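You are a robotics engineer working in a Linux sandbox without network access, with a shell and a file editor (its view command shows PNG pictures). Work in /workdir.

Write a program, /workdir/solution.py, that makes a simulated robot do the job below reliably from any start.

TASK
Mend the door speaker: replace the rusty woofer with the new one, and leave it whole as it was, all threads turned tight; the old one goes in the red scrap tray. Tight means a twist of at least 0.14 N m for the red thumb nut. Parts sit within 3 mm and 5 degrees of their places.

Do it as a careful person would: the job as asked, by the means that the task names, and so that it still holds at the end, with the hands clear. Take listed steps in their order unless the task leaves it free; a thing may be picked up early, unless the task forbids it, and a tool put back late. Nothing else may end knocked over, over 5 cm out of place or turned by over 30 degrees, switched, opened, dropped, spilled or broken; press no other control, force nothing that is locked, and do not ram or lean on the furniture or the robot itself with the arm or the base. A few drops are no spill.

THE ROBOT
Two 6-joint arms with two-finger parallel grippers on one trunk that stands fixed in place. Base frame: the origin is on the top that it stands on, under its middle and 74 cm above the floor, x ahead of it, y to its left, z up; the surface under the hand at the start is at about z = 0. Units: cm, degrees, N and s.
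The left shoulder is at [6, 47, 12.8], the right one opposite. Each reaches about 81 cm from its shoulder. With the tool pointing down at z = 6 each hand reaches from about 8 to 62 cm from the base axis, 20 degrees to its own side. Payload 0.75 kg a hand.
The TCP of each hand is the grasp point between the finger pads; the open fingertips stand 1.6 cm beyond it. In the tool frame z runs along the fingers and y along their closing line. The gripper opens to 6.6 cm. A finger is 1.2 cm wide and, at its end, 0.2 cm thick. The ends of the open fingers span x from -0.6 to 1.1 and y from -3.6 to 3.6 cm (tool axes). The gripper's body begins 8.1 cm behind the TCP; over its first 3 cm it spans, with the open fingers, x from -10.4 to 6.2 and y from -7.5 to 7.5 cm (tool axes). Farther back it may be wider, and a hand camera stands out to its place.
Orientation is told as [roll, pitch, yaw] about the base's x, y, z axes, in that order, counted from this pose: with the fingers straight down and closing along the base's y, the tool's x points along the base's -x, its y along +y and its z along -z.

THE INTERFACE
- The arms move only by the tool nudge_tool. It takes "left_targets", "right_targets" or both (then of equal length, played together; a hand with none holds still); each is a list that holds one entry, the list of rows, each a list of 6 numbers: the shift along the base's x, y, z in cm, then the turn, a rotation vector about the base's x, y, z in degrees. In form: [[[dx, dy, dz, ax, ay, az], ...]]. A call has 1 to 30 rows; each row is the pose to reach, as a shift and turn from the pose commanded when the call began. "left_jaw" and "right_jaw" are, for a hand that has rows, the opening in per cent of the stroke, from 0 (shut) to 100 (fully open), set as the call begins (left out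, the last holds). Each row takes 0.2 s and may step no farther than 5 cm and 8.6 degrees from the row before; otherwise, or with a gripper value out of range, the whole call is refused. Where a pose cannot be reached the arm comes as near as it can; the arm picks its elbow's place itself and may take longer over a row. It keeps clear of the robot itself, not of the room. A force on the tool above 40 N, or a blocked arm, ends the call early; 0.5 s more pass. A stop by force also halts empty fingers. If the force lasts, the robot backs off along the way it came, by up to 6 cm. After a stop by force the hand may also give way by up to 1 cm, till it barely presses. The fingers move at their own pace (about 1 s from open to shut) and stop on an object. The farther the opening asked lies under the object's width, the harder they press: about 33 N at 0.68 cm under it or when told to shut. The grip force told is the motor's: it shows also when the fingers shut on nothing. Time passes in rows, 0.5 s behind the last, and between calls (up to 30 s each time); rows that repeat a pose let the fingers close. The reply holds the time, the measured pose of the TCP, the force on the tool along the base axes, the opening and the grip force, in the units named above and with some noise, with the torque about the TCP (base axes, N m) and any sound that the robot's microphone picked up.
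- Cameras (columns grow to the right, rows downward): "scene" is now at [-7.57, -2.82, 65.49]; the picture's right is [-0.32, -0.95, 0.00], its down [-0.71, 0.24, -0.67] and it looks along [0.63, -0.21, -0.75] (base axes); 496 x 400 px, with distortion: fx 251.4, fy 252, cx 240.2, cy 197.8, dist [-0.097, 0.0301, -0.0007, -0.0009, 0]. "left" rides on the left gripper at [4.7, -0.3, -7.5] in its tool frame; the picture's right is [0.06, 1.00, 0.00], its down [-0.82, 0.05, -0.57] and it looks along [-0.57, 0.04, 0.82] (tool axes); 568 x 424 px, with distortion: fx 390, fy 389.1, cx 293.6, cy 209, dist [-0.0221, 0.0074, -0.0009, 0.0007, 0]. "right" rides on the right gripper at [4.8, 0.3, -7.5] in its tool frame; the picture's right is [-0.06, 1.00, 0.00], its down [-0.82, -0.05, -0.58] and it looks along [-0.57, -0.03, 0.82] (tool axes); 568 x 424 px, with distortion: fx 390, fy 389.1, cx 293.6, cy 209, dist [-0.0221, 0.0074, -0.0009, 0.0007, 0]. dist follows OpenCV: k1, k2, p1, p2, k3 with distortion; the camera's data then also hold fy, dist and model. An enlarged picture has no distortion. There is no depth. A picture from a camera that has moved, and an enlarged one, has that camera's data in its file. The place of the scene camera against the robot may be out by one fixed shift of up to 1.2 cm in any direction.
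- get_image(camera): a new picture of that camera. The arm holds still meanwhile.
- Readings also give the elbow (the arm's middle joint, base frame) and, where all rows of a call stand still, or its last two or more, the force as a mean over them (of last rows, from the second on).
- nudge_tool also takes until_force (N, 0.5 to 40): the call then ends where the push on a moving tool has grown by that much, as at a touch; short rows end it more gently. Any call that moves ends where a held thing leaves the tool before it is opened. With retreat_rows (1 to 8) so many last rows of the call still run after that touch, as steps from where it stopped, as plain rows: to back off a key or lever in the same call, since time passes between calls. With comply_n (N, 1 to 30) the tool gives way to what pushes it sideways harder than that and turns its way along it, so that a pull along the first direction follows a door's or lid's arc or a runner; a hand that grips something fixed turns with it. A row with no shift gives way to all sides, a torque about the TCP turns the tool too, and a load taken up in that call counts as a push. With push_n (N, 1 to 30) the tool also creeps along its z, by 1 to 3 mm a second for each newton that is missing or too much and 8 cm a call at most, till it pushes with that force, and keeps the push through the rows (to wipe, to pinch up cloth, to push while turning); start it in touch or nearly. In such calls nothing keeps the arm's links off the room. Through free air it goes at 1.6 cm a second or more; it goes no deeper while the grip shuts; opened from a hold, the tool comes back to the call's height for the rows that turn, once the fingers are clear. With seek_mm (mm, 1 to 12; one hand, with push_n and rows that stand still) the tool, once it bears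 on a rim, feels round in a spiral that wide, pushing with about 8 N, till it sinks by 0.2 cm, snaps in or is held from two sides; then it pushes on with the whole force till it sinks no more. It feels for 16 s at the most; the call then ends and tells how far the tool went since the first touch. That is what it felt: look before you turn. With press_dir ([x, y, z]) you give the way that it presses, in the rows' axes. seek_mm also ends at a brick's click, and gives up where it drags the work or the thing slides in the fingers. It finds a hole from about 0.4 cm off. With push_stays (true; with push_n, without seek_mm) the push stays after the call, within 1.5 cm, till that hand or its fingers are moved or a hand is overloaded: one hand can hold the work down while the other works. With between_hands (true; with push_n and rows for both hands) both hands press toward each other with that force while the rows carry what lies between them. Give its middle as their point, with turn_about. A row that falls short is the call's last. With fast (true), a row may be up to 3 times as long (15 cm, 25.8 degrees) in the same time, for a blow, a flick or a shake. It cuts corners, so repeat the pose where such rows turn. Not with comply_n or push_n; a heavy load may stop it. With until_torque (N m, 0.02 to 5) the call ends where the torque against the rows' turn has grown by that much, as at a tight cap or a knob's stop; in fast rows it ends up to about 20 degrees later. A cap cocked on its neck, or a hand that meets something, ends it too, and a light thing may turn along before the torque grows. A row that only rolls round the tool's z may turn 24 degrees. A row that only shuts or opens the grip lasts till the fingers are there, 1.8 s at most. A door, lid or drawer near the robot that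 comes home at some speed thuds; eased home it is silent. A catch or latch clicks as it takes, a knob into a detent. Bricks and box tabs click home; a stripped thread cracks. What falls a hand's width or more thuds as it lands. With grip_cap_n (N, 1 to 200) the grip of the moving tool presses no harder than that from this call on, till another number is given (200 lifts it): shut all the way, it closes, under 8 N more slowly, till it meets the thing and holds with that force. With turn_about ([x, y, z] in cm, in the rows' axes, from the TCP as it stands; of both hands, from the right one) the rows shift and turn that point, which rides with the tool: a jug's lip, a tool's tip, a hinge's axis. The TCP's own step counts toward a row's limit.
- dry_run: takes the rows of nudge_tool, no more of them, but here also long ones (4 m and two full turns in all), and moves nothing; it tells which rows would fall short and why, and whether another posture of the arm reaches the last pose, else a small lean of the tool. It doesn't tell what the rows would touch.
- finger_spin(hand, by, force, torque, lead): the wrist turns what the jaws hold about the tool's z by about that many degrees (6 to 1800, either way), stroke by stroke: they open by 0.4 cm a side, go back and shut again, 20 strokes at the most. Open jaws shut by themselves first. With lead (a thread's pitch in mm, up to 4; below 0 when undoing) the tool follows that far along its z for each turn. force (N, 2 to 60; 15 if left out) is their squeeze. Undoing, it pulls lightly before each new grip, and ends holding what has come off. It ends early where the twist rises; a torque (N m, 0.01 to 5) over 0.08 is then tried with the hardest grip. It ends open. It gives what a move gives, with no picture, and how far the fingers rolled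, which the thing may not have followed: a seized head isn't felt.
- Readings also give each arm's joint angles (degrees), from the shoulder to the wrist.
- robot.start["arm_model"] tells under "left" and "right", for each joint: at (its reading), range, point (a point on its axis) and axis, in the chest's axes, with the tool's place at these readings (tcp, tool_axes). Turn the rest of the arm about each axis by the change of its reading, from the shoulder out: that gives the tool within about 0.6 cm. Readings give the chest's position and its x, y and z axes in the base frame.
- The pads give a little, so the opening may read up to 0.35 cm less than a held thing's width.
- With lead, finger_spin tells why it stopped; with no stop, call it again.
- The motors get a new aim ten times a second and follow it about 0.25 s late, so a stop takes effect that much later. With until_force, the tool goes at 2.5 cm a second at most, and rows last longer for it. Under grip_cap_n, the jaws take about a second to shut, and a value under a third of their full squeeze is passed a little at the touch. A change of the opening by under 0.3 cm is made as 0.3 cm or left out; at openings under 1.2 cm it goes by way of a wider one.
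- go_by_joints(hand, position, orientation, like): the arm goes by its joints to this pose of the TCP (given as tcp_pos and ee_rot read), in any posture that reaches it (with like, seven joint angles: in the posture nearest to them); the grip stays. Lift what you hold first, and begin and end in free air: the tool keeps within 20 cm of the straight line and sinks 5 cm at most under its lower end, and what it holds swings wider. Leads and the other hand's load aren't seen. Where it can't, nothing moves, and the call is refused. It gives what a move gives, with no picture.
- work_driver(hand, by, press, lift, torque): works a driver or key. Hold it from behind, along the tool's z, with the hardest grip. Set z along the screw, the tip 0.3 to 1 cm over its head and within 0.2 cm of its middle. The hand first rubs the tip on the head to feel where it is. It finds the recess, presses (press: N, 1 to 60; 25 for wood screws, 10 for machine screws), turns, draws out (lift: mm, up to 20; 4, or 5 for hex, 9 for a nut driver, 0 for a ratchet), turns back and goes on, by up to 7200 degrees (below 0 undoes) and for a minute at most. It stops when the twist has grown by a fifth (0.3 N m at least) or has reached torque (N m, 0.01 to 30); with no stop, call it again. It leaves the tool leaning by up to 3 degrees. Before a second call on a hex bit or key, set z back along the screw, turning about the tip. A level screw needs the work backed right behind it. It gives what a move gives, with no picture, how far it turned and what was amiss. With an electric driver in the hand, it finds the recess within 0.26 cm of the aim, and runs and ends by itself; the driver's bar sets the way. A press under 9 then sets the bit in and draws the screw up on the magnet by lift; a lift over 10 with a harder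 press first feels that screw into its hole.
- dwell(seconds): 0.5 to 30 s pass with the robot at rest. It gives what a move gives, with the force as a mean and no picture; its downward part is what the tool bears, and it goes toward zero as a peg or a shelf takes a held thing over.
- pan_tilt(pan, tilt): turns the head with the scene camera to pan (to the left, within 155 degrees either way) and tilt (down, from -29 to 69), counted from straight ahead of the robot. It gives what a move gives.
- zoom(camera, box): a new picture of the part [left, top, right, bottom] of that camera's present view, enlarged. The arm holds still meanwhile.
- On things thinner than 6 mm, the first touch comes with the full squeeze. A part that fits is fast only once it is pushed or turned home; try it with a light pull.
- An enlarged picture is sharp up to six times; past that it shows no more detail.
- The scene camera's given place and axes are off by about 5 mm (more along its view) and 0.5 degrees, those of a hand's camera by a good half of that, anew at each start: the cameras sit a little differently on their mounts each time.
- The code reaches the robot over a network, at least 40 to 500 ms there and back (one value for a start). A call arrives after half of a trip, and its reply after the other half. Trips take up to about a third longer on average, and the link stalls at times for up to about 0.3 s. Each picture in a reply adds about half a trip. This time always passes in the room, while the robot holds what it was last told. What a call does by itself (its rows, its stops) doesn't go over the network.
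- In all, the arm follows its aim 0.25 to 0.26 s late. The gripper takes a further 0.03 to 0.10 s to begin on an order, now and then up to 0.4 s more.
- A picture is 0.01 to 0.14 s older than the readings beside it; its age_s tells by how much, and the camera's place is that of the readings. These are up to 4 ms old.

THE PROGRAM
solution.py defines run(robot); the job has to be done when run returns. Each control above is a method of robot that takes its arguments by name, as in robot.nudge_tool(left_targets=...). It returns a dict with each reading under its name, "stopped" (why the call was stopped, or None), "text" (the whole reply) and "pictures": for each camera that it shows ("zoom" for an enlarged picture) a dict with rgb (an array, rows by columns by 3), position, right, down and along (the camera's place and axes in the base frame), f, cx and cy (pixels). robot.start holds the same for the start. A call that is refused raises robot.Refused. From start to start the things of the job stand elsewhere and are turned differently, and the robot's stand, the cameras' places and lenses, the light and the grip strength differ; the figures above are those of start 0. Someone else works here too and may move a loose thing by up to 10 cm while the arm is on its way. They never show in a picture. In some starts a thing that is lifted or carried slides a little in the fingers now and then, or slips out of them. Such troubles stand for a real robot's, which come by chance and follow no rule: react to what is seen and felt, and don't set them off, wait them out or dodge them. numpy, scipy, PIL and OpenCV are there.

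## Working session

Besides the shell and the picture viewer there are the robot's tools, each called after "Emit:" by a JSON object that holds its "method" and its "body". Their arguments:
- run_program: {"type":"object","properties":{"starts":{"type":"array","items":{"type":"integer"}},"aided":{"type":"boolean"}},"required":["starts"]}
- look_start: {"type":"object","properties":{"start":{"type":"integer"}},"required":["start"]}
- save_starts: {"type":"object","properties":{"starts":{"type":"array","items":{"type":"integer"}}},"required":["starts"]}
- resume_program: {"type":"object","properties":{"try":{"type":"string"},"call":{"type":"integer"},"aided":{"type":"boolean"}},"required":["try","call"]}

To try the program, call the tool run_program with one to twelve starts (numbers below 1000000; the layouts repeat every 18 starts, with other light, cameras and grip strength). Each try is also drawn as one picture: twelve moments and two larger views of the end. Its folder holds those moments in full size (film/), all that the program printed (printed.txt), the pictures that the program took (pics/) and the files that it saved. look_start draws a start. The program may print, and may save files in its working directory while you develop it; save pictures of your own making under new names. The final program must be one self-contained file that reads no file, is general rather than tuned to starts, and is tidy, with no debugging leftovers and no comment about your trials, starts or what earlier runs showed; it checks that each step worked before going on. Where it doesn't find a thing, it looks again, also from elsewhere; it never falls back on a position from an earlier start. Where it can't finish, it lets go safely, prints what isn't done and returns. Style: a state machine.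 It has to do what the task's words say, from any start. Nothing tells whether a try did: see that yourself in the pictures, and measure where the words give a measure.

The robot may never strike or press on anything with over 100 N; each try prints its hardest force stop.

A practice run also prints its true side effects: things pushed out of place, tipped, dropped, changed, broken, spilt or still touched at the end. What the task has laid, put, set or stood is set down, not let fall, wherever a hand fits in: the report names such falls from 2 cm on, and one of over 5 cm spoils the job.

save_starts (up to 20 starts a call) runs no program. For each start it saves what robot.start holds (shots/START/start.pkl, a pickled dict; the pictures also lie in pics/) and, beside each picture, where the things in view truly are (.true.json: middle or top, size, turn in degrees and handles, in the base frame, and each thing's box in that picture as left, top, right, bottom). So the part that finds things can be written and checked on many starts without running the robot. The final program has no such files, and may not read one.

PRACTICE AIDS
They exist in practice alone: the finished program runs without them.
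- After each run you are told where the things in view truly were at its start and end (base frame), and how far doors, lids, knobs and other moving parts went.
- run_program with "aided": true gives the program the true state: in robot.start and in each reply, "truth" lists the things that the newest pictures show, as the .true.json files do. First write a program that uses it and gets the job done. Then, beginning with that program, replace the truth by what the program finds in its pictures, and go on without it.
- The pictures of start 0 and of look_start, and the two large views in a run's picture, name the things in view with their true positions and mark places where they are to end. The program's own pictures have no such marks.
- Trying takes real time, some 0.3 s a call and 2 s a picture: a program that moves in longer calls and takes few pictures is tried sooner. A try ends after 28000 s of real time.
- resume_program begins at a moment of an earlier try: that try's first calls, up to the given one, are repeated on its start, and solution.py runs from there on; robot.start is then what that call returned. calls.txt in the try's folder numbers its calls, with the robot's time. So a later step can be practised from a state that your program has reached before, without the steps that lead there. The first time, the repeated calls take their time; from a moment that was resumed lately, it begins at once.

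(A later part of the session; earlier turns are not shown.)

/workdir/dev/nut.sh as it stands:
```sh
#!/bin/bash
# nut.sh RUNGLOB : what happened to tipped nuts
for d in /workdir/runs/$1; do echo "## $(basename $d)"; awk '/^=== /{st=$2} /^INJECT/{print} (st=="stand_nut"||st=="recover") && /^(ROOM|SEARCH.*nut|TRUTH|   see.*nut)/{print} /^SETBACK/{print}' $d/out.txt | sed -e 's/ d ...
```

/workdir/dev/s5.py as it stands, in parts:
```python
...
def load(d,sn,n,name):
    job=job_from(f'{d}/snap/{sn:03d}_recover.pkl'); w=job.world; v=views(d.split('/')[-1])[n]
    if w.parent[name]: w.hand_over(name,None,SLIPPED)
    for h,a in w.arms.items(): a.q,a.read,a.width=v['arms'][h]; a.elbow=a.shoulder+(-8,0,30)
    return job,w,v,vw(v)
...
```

```bash
cd /workdir; python3 - <<'E'
import pickle,numpy as np
L=pickle.load(open('runs/036_start73/log.pkl','rb'))
for n,name,k,r in L:
    if 286<=n<=304 and name=='nudge_tool': print(n,len(k['right_targets'][0]),r['right_tcp_pos'],r['right_joint angles'],r['stopped'],[l[:150] for l in r['text'].split('\n') if 'short' in l or 'reach' in l or 'joint' in l and not l.startswith(('left','right'))][:1])
E
grep -n "^ 29[0-9] \|^ 30[0-3] " -A1 runs/036_start73/out.txt | grep miss | cut -c1-210 | tail -8; N=60 dev/nut.sh '036_start74' | tail -32;  N=16 dev/nut.sh '036_start75'
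```

```text
286 7 [13.06, 2.46, 6.83] [81.8, 33.0, 0.0, 72.3, 0.1, 75.5, 110.1] None []
288 7 [13.12, 2.45, 15.89] [81.8, 30.3, 0.0, 59.3, 0.1, 91.3, 109.8] None []
296 13 [12.86, 2.66, 12.04] [95.0, 52.4, 0.0, 37.9, -38.2, 115.1, 114.5] None []
297 5 [13.13, 2.52, 10.55] [94.6, 52.5, 0.0, 40.5, -37.2, 113.1, 116.4] None ["right hand out of reach, approached as far as the arm can: row 2 (row 2: the arm would meet the robot's body; short by 1.3 cm and 0.0 degrees)"]
299 1 [12.95, 2.49, 14.4] [94.8, 52.4, 0.0, 33.3, -39.1, 118.8, 111.2] None []
300 2 [12.93, 2.48, 14.37] [94.8, 52.4, 0.0, 33.3, -39.0, 118.9, 111.0] None []
301 1 [12.91, 2.23, 18.21] [94.7, 53.7, 0.0, 23.0, -42.1, 125.1, 104.5] None []
302 2 [12.9, 2.25, 18.22] [94.8, 54.1, 0.0, 22.4, -42.5, 125.4, 104.3] None []
303 9 [12.9, 2.21, 18.29] [94.8, 54.0, 0.0, 22.4, -42.6, 125.5, 104.0] None ['right hand out of reach, approached as far as the arm can: row 1 (row 1: joint 5 at its end (1 is at the shoulder); short by 4.5 cm and 1.0 degrees)']
304 1 [12.89, 2.21, 18.31] [94.8, 54.0, 0.0, 22.3, -42.6, 125.6, 104.0] None []
409-       miss [ 0.03 -0.07 -0.23 -0.28  0.06 -0.13] dq [ 13.35  22.01 -21.8  -38.54  23.84   4.49] e [-0.06  0.09  0.32  0.15 -0.06  0.15]
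INJECT left nut [-4.15 14.11 0.64] 30 call 225
SETBACK scrap Trouble('stopped in row 3 (right hand): the held thing left the tool; the commanded pose is now the measured one') c
TRUTH [([53.9, -11.6, 1.1], 90), ([36.5, -24.4, 5.6], 0)]
SETBACK scrap Lost('the right nut ') call 287
SEARCH 293 scene right nut True [ 35.77 -24.38 4.77 0.03 -0.59 -50. ]
TRUTH [([53.9, -11.6, 1.1], 90), ([36.5, -24.4, 5.6], 0)]
 see 298 right right nut: ok 76/85 74/85 -> [ 35.89 -24.46 4.63 0.11 0.22 -50. ]
 see 301 right right nut: ok 76/90 76/90 -> [ 35.9 -24.47 4.61 0.08 0.21 -50. ]
 see 309 right right nut: ok 52/63 51/63 -> right hand [-0.01 0. 2.48 -0.29 0.03 87.43]
ROOM [([37.6, -22.0, 6.9], 0, 2.8)]
 see 313 right right nut: ok 53/63 56/64 -> right hand [-0.02 -0. 2.52 -0.2 0.12 87.44]
 see 320 right right nut: ok 71/85 72/86 -> [ 37.57 -21.92 4.41 -0. -0. -91.34]
SETBACK start_nut Lost('the left nut ') call 453
SEARCH 460 scene left nut False 
SEARCH 462 right left nut False 
SEARCH 465 scene left nut False 
SEARCH 467 right left nut True [ 51.49 -12.72 1.01 -73.41 54.39 -80.2 ]
TRUTH [([53.9, -11.6, 1.1], 90), ([33.3, -21.9, 5.8], 0)]
ROOM [([52.9, -12.6, 2.2], 8, 3.2)]
 see 474 right left nut: NO 26/102 35/102 -> [ 51.49 -12.72 1.01 -2.69 81.95 3.09]
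SETBACK stand_nut Lost('the left nut ') call 474
SEARCH 481 scene left nut True [ 53.24 -10.54 1.07 77.05 37.77 -48.26]
TRUTH [([53.9, -11.6, 1.1], 90), ([33.3, -21.9, 5.8], 0)]
ROOM [([53.1, -12.6, 2.4], 28, 2.1)]
 see 487 right left nut: ok 45/53 45/53 -> [ 53.38 -10.52 1.29 65.99 71.57 -66.66]
 see 491 right left nut: ok 48/52 -> [ 53.39 -10.48 1.24 66.03 72.06 -66.28]
SETBACK stand_nut Trouble('stopped in row 6 (right hand): the force on the tool passed its limit at 48 N (the readings are from af
TRUTH [([53.9, -11.6, 1.1], 90), ([33.3, -21.9, 5.8], 0)]
ROOM [([53.6, -12.9, 2.2], 45, 2.3)]
 see 503 right left nut: ok 23/23 -> [ 53.41 -10.39 1.26 66.02 71.38 -65.9 ]
 see 505 right left nut: ok 12/12 -> [ 53.41 -10.4 1.24 65.88 71.25 -65.96]
SETBACK stand_nut Trouble('stopped in row 6 (right hand): the force on the tool passed its limit at 60 N (the readings are from af
## 036_start75
INJECT right nut [6.96 3.11 3.85] 0 call 153
INJECT left nut [-9.41 -0.78 3.87] 38 call 213
SETBACK scrap Lost('the right nut ') call 251
SEARCH 257 scene right nut True [ 37.86 -21.68 4.68 -0.02 -0.87 -50. ]
TRUTH [([29.5, -2.8, 2.5], 180), ([37.1, -21.6, 5.6], 0)]
 see 262 right right nut: ok 77/86 76/85 -> [ 37.99 -21.74 4.49 -0.02 -0.15 -50. ]
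 see 264 right right nut: ok 78/91 77/91 -> [ 37.99 -21.75 4.46 -0.14 0.14 -50. ]
 see 272 right right nut: ok 58/67 58/67 -> right hand [-0.06 -0.01 2.54 0.01 -0.18 88.38]
ROOM [([39.4, -21.7, 6.8], 0, 2.9)]
 see 276 right right nut: ok 52/66 56/67 -> right hand [-0.07 -0.01 2.57 0.11 -0.09 88.37]
 see 283 right right nut: ok 72/86 73/86 -> [ 39.48 -21.63 4.27 -0. -0. -89.93]
SETBACK start_nut Lost('the left nut ') call 484
SEARCH 491 scene left nut True [29.82 -2.78 1.1 0. -0. 0. ]
TRUTH [([29.5, -2.8, 2.5], 180), ([33.4, -21.9, 5.8], 0)]
 see 496 right left nut: NO 20/85 25/69 -> [29.82 -2.78 1.1 0. -0. 0. ]
SETBACK stand_nut Lost('the left nut ') call 496
```

```bash
cd /workdir; python3 - <<'E'
import pickle,glob,numpy as np
L=pickle.load(open('runs/036_start73/log.pkl','rb'))
for n,name,k,r in L:
    if n in(297,303): print(n,np.round(k['right_targets'][0],1)[:,:3].tolist(),'\n',[l[:400] for l in r['text'].split('\n') if not l.startswith(('left_','right_','truth','chest','head'))],[a for a in r if not a.startswith(('left_','right_'))])
    if n in(296,297,299): print(n,r['time_s'],r['right_tcp_pos'],np.round(k['right_targets'][0][-1],2))
E
grep -c "out of reach, appr" runs/029_*/out.txt runs/03[0-46]_*/out.txt | grep -v ":0"; grep -h "out of reach, appr" runs/029_*/out.txt runs/03[0-46]_*/out.txt | cut -c1-220 | sed 's/[0-9.]\+/N/g' | sort | uniq -c
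```

```text
296 616.6 [12.86, 2.66, 12.04] [ -0.21   0.37  -5.82 -25.   -38.2   -1.71]
297 [[-0.0, -0.1, -1.2], [-0.1, -0.1, -2.9], [-0.1, -0.1, -4.6], [-0.1, -0.1, -5.3], [-0.1, -0.1, -5.3]] 
 ['time_s: 617.9', "right hand out of reach, approached as far as the arm can: row 2 (row 2: the arm would meet the robot's body; short by 1.3 cm and 0.0 degrees)", "right joints allow a turn about the tool's z of: [50.0, -90.0]", 'the right forearm leant on something, up to 7 N'] ['stopped', 'text', 'time_s', 'right hand out of reach, approached as far as the arm can', "right joints allow a turn about the tool's z of", 'the right forearm leant on something, up to 7 N', 'chest position', 'chest axes', 'head pan, tilt', 'truth']
297 617.9 [13.13, 2.52, 10.55] [-0.08 -0.11 -5.31 -0.53  0.13  0.14]
299 619.7 [12.95, 2.49, 14.4] [ 0.38 -0.13  4.33  0.93  0.39 -0.68]
303 [[-0.1, -0.6, 4.8], [-0.2, -1.0, 5.2], [-0.3, -1.5, 5.8], [-0.3, -2.0, 6.5], [-0.4, -2.6, 7.2], [-0.5, -3.1, 7.8], [-0.6, -3.6, 8.2], [-0.6, -3.7, 8.4], [-0.6, -3.7, 8.4]] 
 ['time_s: 626.2', 'right hand out of reach, approached as far as the arm can: row 1 (row 1: joint 5 at its end (1 is at the shoulder); short by 4.5 cm and 1.0 degrees)', "right joints allow a turn about the tool's z of: [70.0, -210.0]"] ['stopped', 'text', 'time_s', 'right hand out of reach, approached as far as the arm can', "right joints allow a turn about the tool's z of", 'chest position', 'chest axes', 'head pan, tilt', 'truth']
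runs/029_start13/out.txt:1
runs/031_start34/out.txt:1
runs/031_start36/out.txt:6
runs/033_start45/out.txt:1
runs/036_start73/out.txt:6
runs/036_start75/out.txt:1
      7      > right hand out of reach, approached as far as the arm can: row N (row N: joint N at its end (N is at the shoulder); short by N cm and N degrees)
      1      > right hand out of reach, approached as far as the arm can: row N (row N: the arm can't take that pose from this posture; short by N cm and N degrees)
      4      > right hand out of reach, approached as far as the arm can: row N (row N: the arm can't take that pose from this posture; short by N cm and N degrees) | hardest press of base, trunk or arm so far: N N | stop
      1      > right hand out of reach, approached as far as the arm can: row N (row N: the arm can't take that pose from this posture; short by N cm and N degrees) | hardest press of base, trunk or arm so far: N N | stops 
      3      > right hand out of reach, approached as far as the arm can: row N (row N: the arm would meet the robot's body; short by N cm and N degrees) | the right forearm leant on something, up to N N
```

```bash
cd /workdir; ls; wc -l src/*; ls dev; diff -rq src src_035
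```

```text
dev
pics
runs
shots
solution.py
src
src_029
src_030
src_032
src_034
src_035
start0
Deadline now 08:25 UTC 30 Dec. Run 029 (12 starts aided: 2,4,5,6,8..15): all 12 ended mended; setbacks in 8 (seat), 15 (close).
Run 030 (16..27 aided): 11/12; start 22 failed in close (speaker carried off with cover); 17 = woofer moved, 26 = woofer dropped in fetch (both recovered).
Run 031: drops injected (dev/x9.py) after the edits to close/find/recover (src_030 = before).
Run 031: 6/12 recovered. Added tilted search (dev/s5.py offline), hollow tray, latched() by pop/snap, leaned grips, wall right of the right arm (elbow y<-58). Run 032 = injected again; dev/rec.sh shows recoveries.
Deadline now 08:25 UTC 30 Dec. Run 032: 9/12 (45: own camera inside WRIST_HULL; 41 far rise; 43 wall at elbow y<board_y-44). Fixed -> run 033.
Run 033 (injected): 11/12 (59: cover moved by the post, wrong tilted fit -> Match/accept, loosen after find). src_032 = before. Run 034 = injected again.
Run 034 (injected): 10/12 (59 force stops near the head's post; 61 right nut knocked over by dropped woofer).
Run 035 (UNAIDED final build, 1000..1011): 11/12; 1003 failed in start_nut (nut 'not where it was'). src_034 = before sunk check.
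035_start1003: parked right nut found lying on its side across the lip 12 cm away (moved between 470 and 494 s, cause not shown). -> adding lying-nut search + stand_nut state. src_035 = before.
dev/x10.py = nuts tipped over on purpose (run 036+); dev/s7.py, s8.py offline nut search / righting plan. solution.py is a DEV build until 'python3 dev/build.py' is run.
   81 src/a_geometry.py
  137 src/b_shapes.py
  154 src/c_vision.py
  223 src/d_arm.py
  265 src/e_belief.py
  422 src/f_job.py
  324 src/g_job.py
 1606 total
build.py
core.py
dbg.py
e1.py
e2.py
e3.py
e4.py
e5.py
e6.py
e7.py
ed.py
fing.pkl
g1.py
g2.py
g3.py
g4.py
g5.py
g6.py
g7.py
geo.py
gfit.py
h1.py
heights.py
jumps.py
k1.py
k10.py
k2.py
k3.py
k4.py
k5.py
k6.py
k7.py
k8.py
k9.py
lg.sh
mont.py
n1.py
nut.sh
ov.py
plot.py
pnp.pkl
rec.sh
s1.py
s2.py
s3.py
s4.py
s5.py
s6.py
s7.py
s8.py
shares.py
slides.py
slips.py
t1.py
vis.py
wrap.py
x1.py
x10.py
x2.py
x3.py
x4.py
x5.py
x6.py
x7.py
x8.py
x9.py
xc.py
xi.py
xlib.py
xn.py
Files src/a_geometry.py and src_035/a_geometry.py differ
Files src/b_shapes.py and src_035/b_shapes.py differ
Files src/d_arm.py and src_035/d_arm.py differ
Files src/e_belief.py and src_035/e_belief.py differ
Files src/f_job.py and src_035/f_job.py differ
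Files src/g_job.py and src_035/g_job.py differ
```

```bash
cd /workdir; cat src/a_geometry.py src/b_shapes.py src/d_arm.py
```

```text
"""Mend the door speaker.

Cover off, thumb nuts off, rusty woofer into the tray, new woofer onto the studs,
nuts on and tight, cover back on.  The parts are found by laying edge models over the
pictures; one Kalman filter holds their poses together with the errors of the cameras
and of the arms' joints.  Lengths are in cm, angles in degrees.
"""
from collections import Counter, namedtuple
from contextlib import suppress

import cv2
import numpy as np
from numpy.linalg import inv, norm, solve
from scipy.spatial import ConvexHull
from scipy.spatial.transform import Rotation


# ---------------------------------------------------------------- poses

def turn(vector):
    return cv2.Rodrigues(np.radians(np.array(vector, float)))[0]


def turn_of(R):
    return Rotation.from_matrix(R).as_rotvec(degrees=True)


def frame(position=(0, 0, 0), R=np.eye(3)):
    T = np.eye(4)
    T[:3, :3], T[:3, 3] = R, position
    return T


def flat(x, y, z, yaw=0):
    return frame((x, y, z), turn((0, 0, yaw)))


def pitched(angle):
    return frame(R=turn((0, angle, 0)))


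def aimed(start, end):
    return frame(start, Rotation.align_vectors([end - start], [(0, 0, 1)])[0].as_matrix())


def yaw_of(T):
    return np.degrees(np.arctan2(T[1, 0], T[0, 0]))


def tilt_of(T):
    return np.degrees(np.arccos(np.clip(T[2, 2], -1, 1)))


def raised(T, height):
    return flat(0, 0, height) @ T


def twist(change):
    return frame(change[:3], turn(change[3:]))


def gap(goal, T):
    """Shift and turn from T to goal, along the axes that both are given in."""
    return np.r_[goal[:3, 3] - T[:3, 3], turn_of(goal[:3, :3] @ T[:3, :3].T)]


def put(T, points):
    return np.asarray(points) @ T[:3, :3].T + T[:3, 3]


def unit(v):
    return v / np.maximum(norm(v, axis=-1, keepdims=True), 1e-9)


def adjoint(T):
    """Carries a small shift and turn from the frame T into the frame that T is given in."""
    R = T[:3, :3]
    return np.block([[R, np.radians(np.cross(T[:3, 3], R.T).T)], [0 * R, R]])


DOWN = frame(R=np.diag([-1.0, 1.0, -1.0]))


# ---------------------------------------------------------------- shapes

def box(length, width, x=0, y=0):
    return np.array([[1, -1], [1, 1], [-1, 1], [-1, -1]]) * (length / 2, width / 2) + (x, y)


def disc(radius, x=0, y=0, n=40):
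    t = np.arange(n) * 2 * np.pi / n
    return np.c_[np.cos(t), np.sin(t)] * radius * (1 + (np.pi / n) ** 2 / 3) + (x, y)


# How the tone changes on crossing an edge outwards: weights on the steps in
# brightness and in redness, and on their sizes where the sign is unknown.
PLAIN = (0, 0, 0, 0)
DARK = (1.3, 0, 0, 0)
SHADE = (-2, 0, 0, 0)
FOLD = (0, 0, 3, 2)
SPOT = (3, 0, 0, 0)
WOOD = (-0.7, -1.7, 0, 0)
RED = (0, -2, 0, 0)
KNOB = (0, -2.5, 0.6, 0)
BRASS = (0.5, 0, 1.2, 2)
RUBBER = (0.7, 1.8, 0, 0)
GREY = (0, 0, 0.5, 3.5)
COOL = (0, 2.2, 0, 0)
STEEL = (0.8, 0, 0.3, 3.5)
RUST = (0.5, 0, 0.7, 2.5)
RUSTY_CAP = (-0.5, 0, 0.7, 2.5)
HOLE = (0, 0, 1.5, 3)


class Solid:
    """A convex prism or frustum, with sample points along the edges that can be seen."""

    def __init__(self, low, z0, z1, outline=PLAIN, crease=PLAIN, high=None, spacing=0.3, hollow=False):
        A = np.c_[low, np.full(len(low), z0)]
        B = np.c_[low if high is None else high, np.full(len(low), z1)]
        side, up = unit(np.cross(np.roll(A, -1, 0) - A, B - A)), np.array([0, 0, 1.0])
        self.corners = np.vstack([A, B])
        self.normals = np.vstack([side, up, -up])
        self.levels = np.r_[(side * A).sum(1), z0 if hollow else z1, -z0]
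        rows = []
        for i in range(len(A) if any(outline + crease) else 0):
            j = (i + 1) % len(A)
            for a, b, one, other, inner in ((B[i], B[j], up, side[i], crease),
                                            (A[i], A[j], -up, side[i], PLAIN),
                                            (A[i], B[i], side[i - 1], side[i], PLAIN)):
                n = round(norm(b - a) / spacing + 0.3)
                rows += [np.r_[a + (k + 0.5) / n * (b - a), unit(b - a), one, other, outline, inner]
                         for k in range(n)]
        self.samples = np.array(rows).reshape(-1, 20)

    def hides(self, eye, points):
        rate = (points - eye) @ self.normals.T
        t = (self.levels - 0.03 - self.normals @ eye) / np.where(rate == 0, 1e-9, rate)
        enter, leave = np.where(rate < 0, t, 0).max(1), np.where(rate >= 0, t, 1).min(1)
        return (0 < enter) & (enter < leave.clip(None, 1))


BOTH = (1, -1)
STUD = 6.8                # from the baffle's middle
BAFFLE_TOP = 3.1
STUD_TOP = 4.5
LIP = 0.65                # the rim on the baffle that the cover goes over
FLANGE = 0.3
PITCH = 0.08
THREAD = 0.5              # how far a nut climbs before it is free
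BOARD_TOP = 1.2
TRAY_FLOOR = 0.4
FINGERTIP = 1.6           # beyond the TCP


def woofer(flange, cap):
    return [Solid(disc(5.9, n=72), 0, FLANGE, flange),
            Solid(disc(5.0, n=20), FLANGE, 2.95, high=disc(2.2, n=20)),
            Solid(disc(2.75), 3.25, 4.7), cap,
            *(Solid(disc(0.95, k * STUD, n=24), 0, FLANGE, flange, spacing=0.14) for k in BOTH),
            *(Solid(box(0.8, 1.2, k * 5.9), -0.05, FLANGE + 0.05) for k in BOTH),
            *(Solid(disc(0.31, k * STUD, n=12), 0.299, 0.301, HOLE, spacing=0.15) for k in BOTH)]


def finger(k):
    blade = Solid(box(3.21, 1.546, 0.072, k * 1.159), -2.4, FINGERTIP, DARK,
                  high=box(1.0, 0.167, 0.383, k * 0.083), spacing=0.1)
    x, z = blade.samples[:, 0], blade.samples[:, 2]
    blade.samples = blade.samples[(z > -1) | ((x < 0) & (z > -2.39))]
    return [blade]


def finger_hull(k):
    return [Solid(box(3.6, 2.4, 0.05, k * 1.0), -2.4, 1.7, high=box(1.25, 0.45, 0.38, k * 0.1)),
            Solid(box(5.2, 6, 0.2, k * 2.85), -8, -2.3, high=box(3.7, 6, 0, k * 2.85))]


NUT = [Solid(disc(1.093, n=32), 1.445, 2.353, KNOB, spacing=0.2),
       Solid(disc(1.006, n=32), 2.2, 2.487, KNOB, FOLD, spacing=0.2),
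       Solid(disc(0.615, n=16), 0, 1.6, BRASS, spacing=0.2),
       Solid(disc(0.286, n=12), 2.486, 2.488, SPOT, spacing=0.15)]
SHAPES = {
    'board': [Solid(box(69.8, 27.8), BOARD_TOP - 0.02, BOARD_TOP, COOL, spacing=0.6)],
    'tray': [Solid(box(18.55, 18.55), 0, 2.62, RED, high=box(19, 19), spacing=0.5, hollow=True)]
            + [Solid(box(18.5, 0.4, 0, k * 9.05), 0, 2.6) for k in BOTH]
            + [Solid(box(0.4, 18.5, k * 9.05), 0, 2.6) for k in BOTH],
    'baffle': [Solid(box(21, 16), 1.5, BAFFLE_TOP, WOOD, SHADE)]
              + [Solid(box(2.4, 16, k * 9.3), 0, 1.5) for k in BOTH]
              + [Solid(disc(0.2, k * STUD, n=12), BAFFLE_TOP, STUD_TOP) for k in BOTH]
              + [Solid(box(17.43, 0.25, 0, k * 6.465), BAFFLE_TOP, BAFFLE_TOP + LIP, RUBBER) for k in BOTH]
              + [Solid(box(0.25, 13.18, k * 8.59), BAFFLE_TOP, BAFFLE_TOP + LIP, RUBBER) for k in BOTH],
    'cover': [Solid(box(18.12, 13.9), 0, 5.8, GREY, SHADE), Solid(box(5.88, 1.33), 5.8, 7.47, DARK)],
    'rusty woofer': woofer(RUST, Solid(disc(2.58), 4.78, 4.8, RUSTY_CAP)),
    'new woofer': woofer(STEEL, Solid(disc(1.97), 4.83, 4.85, RUBBER, spacing=0.15)),
    'right nut': NUT,
    'left nut': NUT,
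}
NUTS = ('right nut', 'left nut')
SMALL = ('rusty woofer', 'new woofer', *NUTS)
CORNERS = {name: np.vstack([solid.corners for solid in shape]) for name, shape in SHAPES.items()}
SIZES = {name: np.abs(corners[:, :2]).max() for name, corners in CORNERS.items()}
FINGERS = {k: finger(k) for k in BOTH}
FINGER_HULLS = {k: finger_hull(k) for k in BOTH}
WRIST_HULL = [Solid(box(12, 15), -24, -8.1)]
LINK_HULL = [Solid(disc(4.5, n=8), -4, 34)]
HAND_POINTS = np.vstack([np.mgrid[-10.4:6.2:10j, -7.5:7.5:9j, -8.1:-20:5j].reshape(3, -1).T,
                         np.mgrid[0:0:1j, -2:2:3j, -1:-6:3j].reshape(3, -1).T])


def rim(points):
    """The corners of the points' outline, seen from above."""
    return points[ConvexHull(points[:, :2]).vertices, :2]


def outside(outline, points):
    """How far the points lie outside a convex outline; negative inside."""
    sides = ConvexHull(outline).equations
    return (points[..., :2] @ sides[:, :2].T + sides[:, 2]).max(-1)


# ---------------------------------------------------------------- arms

class Trouble(Exception):
    """A step cannot be done."""


class Arm:
    """One arm: its readings, its joint model with the estimated offsets, and its moves.

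    Goals are true poses of the tool. A joint sags under gravity and starts to move only when its
    command has crossed its friction band, so the command is tracked and led by that much.
    """
    JOINTS = [0, 1, 3, 4, 5, 6]
    SAG = np.array([0, 1.7, 0.75, 0.8, 0.8, 0])         # per cm that a degree lowers the TCP
    BAND = np.array([0.13, 0.08, 0.4, 0.11, 0.2, 0.18])
    DRAG = np.array([0, 1.3, 0, 0, 0, 0])               # more band, likewise per cm
    ROOM = 5                                            # for the elbow outside the shoulder; a wall is near
    STRETCHED = 24                                      # the elbow's angle under which straight moves fail
    STRAIGHT = 15                                       # the same for the wrist
    BENT = np.array([-999, -999, 50, -999, 30, -999])   # keeps the search on the right side of both

    def __init__(self, robot, side):
        self.robot, self.side = robot, side
        self.hand = side + ' hand'
        model = robot.start['arm_model'][side]
        self.zero, self.limits, self.points, self.axes = (
            np.array(model[key])[self.JOINTS] for key in ('at', 'range', 'point', 'axis'))
        self.limits[[2, 4], 0] = self.STRETCHED, self.STRAIGHT
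        self.tip = frame(model['tcp'], Rotation.from_matrix(np.transpose(model['tool_axes'])).as_matrix())
        self.chest = frame(robot.start['chest position'], np.transpose(robot.start['chest axes']))
        self.shoulder = put(self.chest, self.points[1])
        self.offsets, self.play, self.travel, self.read = np.zeros(6), np.eye(4), 0.0, None
        self.heard = ''
        self.note(robot.start)
        self.rebase()

    def chain(self, q):
        """The tool's pose at these joint angles, and what a degree of each joint does to it."""
        T, screws = self.chest, []
        for point, axis, angle in zip(self.points, self.axes, q - self.zero):
            screws.append((put(T, point), T[:3, :3] @ axis))
            R = turn(axis * angle)
            T = T @ frame(point - R @ point, R)
        T = T @ self.tip
        points, axes = np.transpose(screws, (1, 0, 2))
        return T, np.vstack([np.radians(np.cross(axes, T[:3, 3] - points)).T, axes.T])

    def note(self, reply):
        """Takes the readings; the pose is finer than the joint angles, so these are fitted to it."""
        side = self.side
        R = Rotation.from_euler('xyz', reply[side + '_ee_rot'], degrees=True).as_matrix()
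        self.q = np.array(reply[side + '_joint angles'])[self.JOINTS]
        self.elbow = np.array(reply[side + '_elbow'])
        self.width = reply[side + '_grip_width']
        self.squeeze = reply[side + '_finger_force']
        self.force = np.array(reply[side + '_wrist_force'])
        self.torque = np.dot(reply[side + '_wrist_torque'], R[:, 2])
        read = frame(reply[side + '_tcp_pos'], R) @ DOWN
        T, J = self.chain(self.q)
        self.q += solve(J.T @ J + 1e-4 * np.eye(6), J.T @ gap(read, T))
        if self.read is not None:
            moved = gap(read, self.read)
            self.travel += norm(moved[:3]) + norm(moved[3:]) / 4
        self.read = read

    def slack(self, q):
        """Each joint's sag and half the width of its friction band."""
        lever, heavy = -self.chain(q)[1][2], self.squeeze > 10 and 5 < self.width < 6
        return lever * (self.SAG + 0.45 * heavy), self.BAND + self.DRAG * np.abs(lever)

    def relaxed(self):
        """The command that leaves every joint in the middle of its friction band."""
        return self.chain(self.q - self.slack(self.q)[0])[0]

    def rebase(self):
        """Starts the track of the command afresh, where the robot has set it by itself."""
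        self.command, self.vague, self.heading = self.relaxed(), np.ones(6), np.zeros(6)

    def tool(self):
        return self.chain(self.q + self.offsets)[0] @ self.play

    def solve_for(self, goal, q):
        """The joint angles nearest to q that give this pose, or None."""
        for _ in range(40):
            T, J = self.chain(q)
            miss = gap(goal, T)
            if norm(miss) < 1e-3:
                return q
            step = solve(J.T @ J + 1e-4 * np.eye(6), J.T @ miss)
            q = q + step / max(1, np.abs(step).max() / 25)
        return None

    def joints_for(self, goal, margin=2):
        """The joint readings that put the tool at the goal, or None if it is out of reach."""
        q = self.solve_for(goal @ inv(self.play), np.maximum(self.q + self.offsets, self.BENT))
        if q is None:
            return None
        q = (q - self.offsets + 180) % 360 - 180
        swing, lift = (turn(self.axes[i] * (q[i] - self.zero[i])) for i in (0, 1))
        elbow_out = (swing @ lift @ (self.points[2] - self.points[1]))[1] * np.sign(self.shoulder[1])
        allowed = (q > self.limits[:, 0] + margin) & (q < self.limits[:, 1] - margin)
        return q if allowed.all() and elbow_out < self.ROOM else None

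    def reaches(self, *goals):
        return all(self.joints_for(goal, 4) is not None for goal in goals)

    def within_reach(self, goal, margin=2, most=8):
        """The goal, moved towards the middle of the arm's reach by as little as is needed."""
        outward = (goal[:3, 3] - self.shoulder) * (1, 1, 0)
        step = unit(outward) * np.sign(35 - norm(outward))
        moved = (frame(k * step) @ goal for k in range(most + 1))
        return next((pose for pose in moved if self.joints_for(pose, margin) is not None), goal)

    def change_for(self, goal):
        q = self.joints_for(goal)
        if q is None:
            raise Trouble(f'the {self.side} arm cannot reach {goal[:3, 3].round(1)}')
        return q - self.q

    def follow(self, poses, jaw=None, **options):
        """Commands these poses one after the other; False if a stop that was asked for ends them."""
        options[self.side + '_targets'] = [[gap(T, self.command).tolist() for T in poses]]
        if jaw is not None:
            options[self.side + '_jaw'] = float(np.clip(jaw / 0.066, 0, 100))
        reply = self.robot.nudge_tool(**options)
        self.note(reply)
        self.command, stopped = poses[-1], reply['stopped']
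        self.heard += reply.get('heard') or ''
        if stopped or 'push_n' in options:
            self.rebase()
        if stopped and not any(key.startswith('until') for key in options):
            raise Trouble(stopped)
        if norm(gap(self.command, self.read)[:3]) > 6:
            self.rebase()
            raise Trouble(f'the {self.side} arm does not follow')
        return not stopped

    def drive(self, change, speed=12.0, rest=1, **options):
        """Changes the joints by so much, with the TCP on a straight line."""
        first, goal = self.q, self.q + change
        start = self.chain(first)[0][:3, 3]
        way = self.chain(goal)[0][:3, 3] - start
        swing = max(norm(self.chain(q)[1][3:] @ change) for q in (first, goal))
        n = int(np.ceil(max(7.5 * norm(way) / speed, swing / 4.2, np.abs(change).max() / 5, 1)))
        sag, band = self.slack(first)
        lead = self.solve_for(self.command, first) - first + sag
        bias, lead = (lead - self.heading * band).clip(-0.4, 0.4), lead.clip(-band, band)
        passed, heading, poses = first, np.zeros(6), []
        for t in np.arange(1, n + 1) / n:
            t = t * t * (3 - 2 * t)
            between = first + t * change
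            q = self.solve_for(frame(start + t * way, self.chain(between)[0][:3, :3]), between)
            q = between if q is None else q
            moved, (sag, band) = np.abs(q - passed) > 0.03, self.slack(q)
            heading, passed = np.where(moved, np.sign(q - passed), heading), np.where(moved, q, passed)
            lead = np.where(heading, heading * band + bias * (heading == self.heading), lead)
            poses.append(self.chain(q + lead - sag)[0])
        poses += poses[-1:] * rest
        for i in range(0, len(poses), 30):
            self.follow(poses[i:i + 30], **options)
        self.heading = np.where(heading, heading, self.heading)
        self.vague += 0.04 ** 2
        spread, aim = self.vague + 0.25 ** 2, goal + lead - sag
        gain = (heading * change > 0.4) * self.vague / spread
        error = (self.q + heading * band - sag - aim).clip(-2 * np.sqrt(spread), 2 * np.sqrt(spread))
        self.command, self.vague = self.chain(aim + gain * error)[0], self.vague * (1 - gain)

    def move(self, goal, **options):
        self.drive(self.change_for(goal), **options)

    def fold(self, goal):
        """Goes to an upright pose by the joints, the only way out of a stretched elbow."""
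        like = np.insert(self.q + self.change_for(goal), 2, 0).tolist()
        position = goal[:3, 3].tolist()
        self.note(self.robot.go_by_joints(hand=self.side, position=position, orientation=[0, 0, 0], like=like))
        self.rebase()

    def sink(self, depth):
        """Lowers the tool by the shoulder alone, so that it does not stray sideways."""
        self.drive(np.eye(6)[1] * -depth / self.chain(self.q)[1][2, 1], speed=1.5)

    def swung(self, goal, height):
        """The pose so high over the goal from which the tool sinks onto it."""
        q = self.q + self.change_for(goal) + self.offsets
        return self.chain(q + np.eye(6)[1] * height / self.chain(q)[1][2, 1])[0] @ self.play

    def settle(self, goal, within=0.05, tries=8):
        """Creeps onto the goal. Shoulder and elbow stick most, so small errors are left to the wrist."""
        weights = np.array([20, 20, 6, 1, 1, 1])
        for _ in range(tries):
            miss = gap(goal, self.tool())
            if norm(miss[:3] * weights[:3]) < 20 * within and norm(miss[3:]) < 0.8:
                return
            J, free = self.chain(self.q + self.offsets)[1], np.ones(6)
            change = solve(J, miss)
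            for joint, least in ((1, 0.45), (2, 0.22)):
                if abs(change[joint]) < least:
                    free[joint] = 0
                    change = np.linalg.lstsq(J * free * weights[:, None], miss * weights, rcond=None)[0]
            self.drive(0.9 * change, speed=5)

    def roll(self, angle, rise=0.0, **options):
        """Turns the last joint alone, clockwise for a positive angle, while the tool rises by so much."""
        n, start, self.heading = int(np.ceil(abs(angle) / 23.6)), self.relaxed(), np.zeros(6)
        poses = [raised(start @ flat(0, 0, 0, t * angle), t * rise) for t in np.r_[np.linspace(0, 1, n + 1), 1]]
        return self.follow(poses, **options)

    def relax(self):
        self.heading = np.zeros(6)
        self.follow([self.relaxed()])

    def press(self, force, rows, **options):
        self.follow([self.command] * rows, push_n=force, press_dir=[0, 0, -1], **options)

    def ease(self):
        """Takes the push off again after a press."""
        self.press(1, 8)

    def jaws(self, opening, **options):
        self.follow([self.command] * 2, jaw=opening, **options)
        return self.width
```

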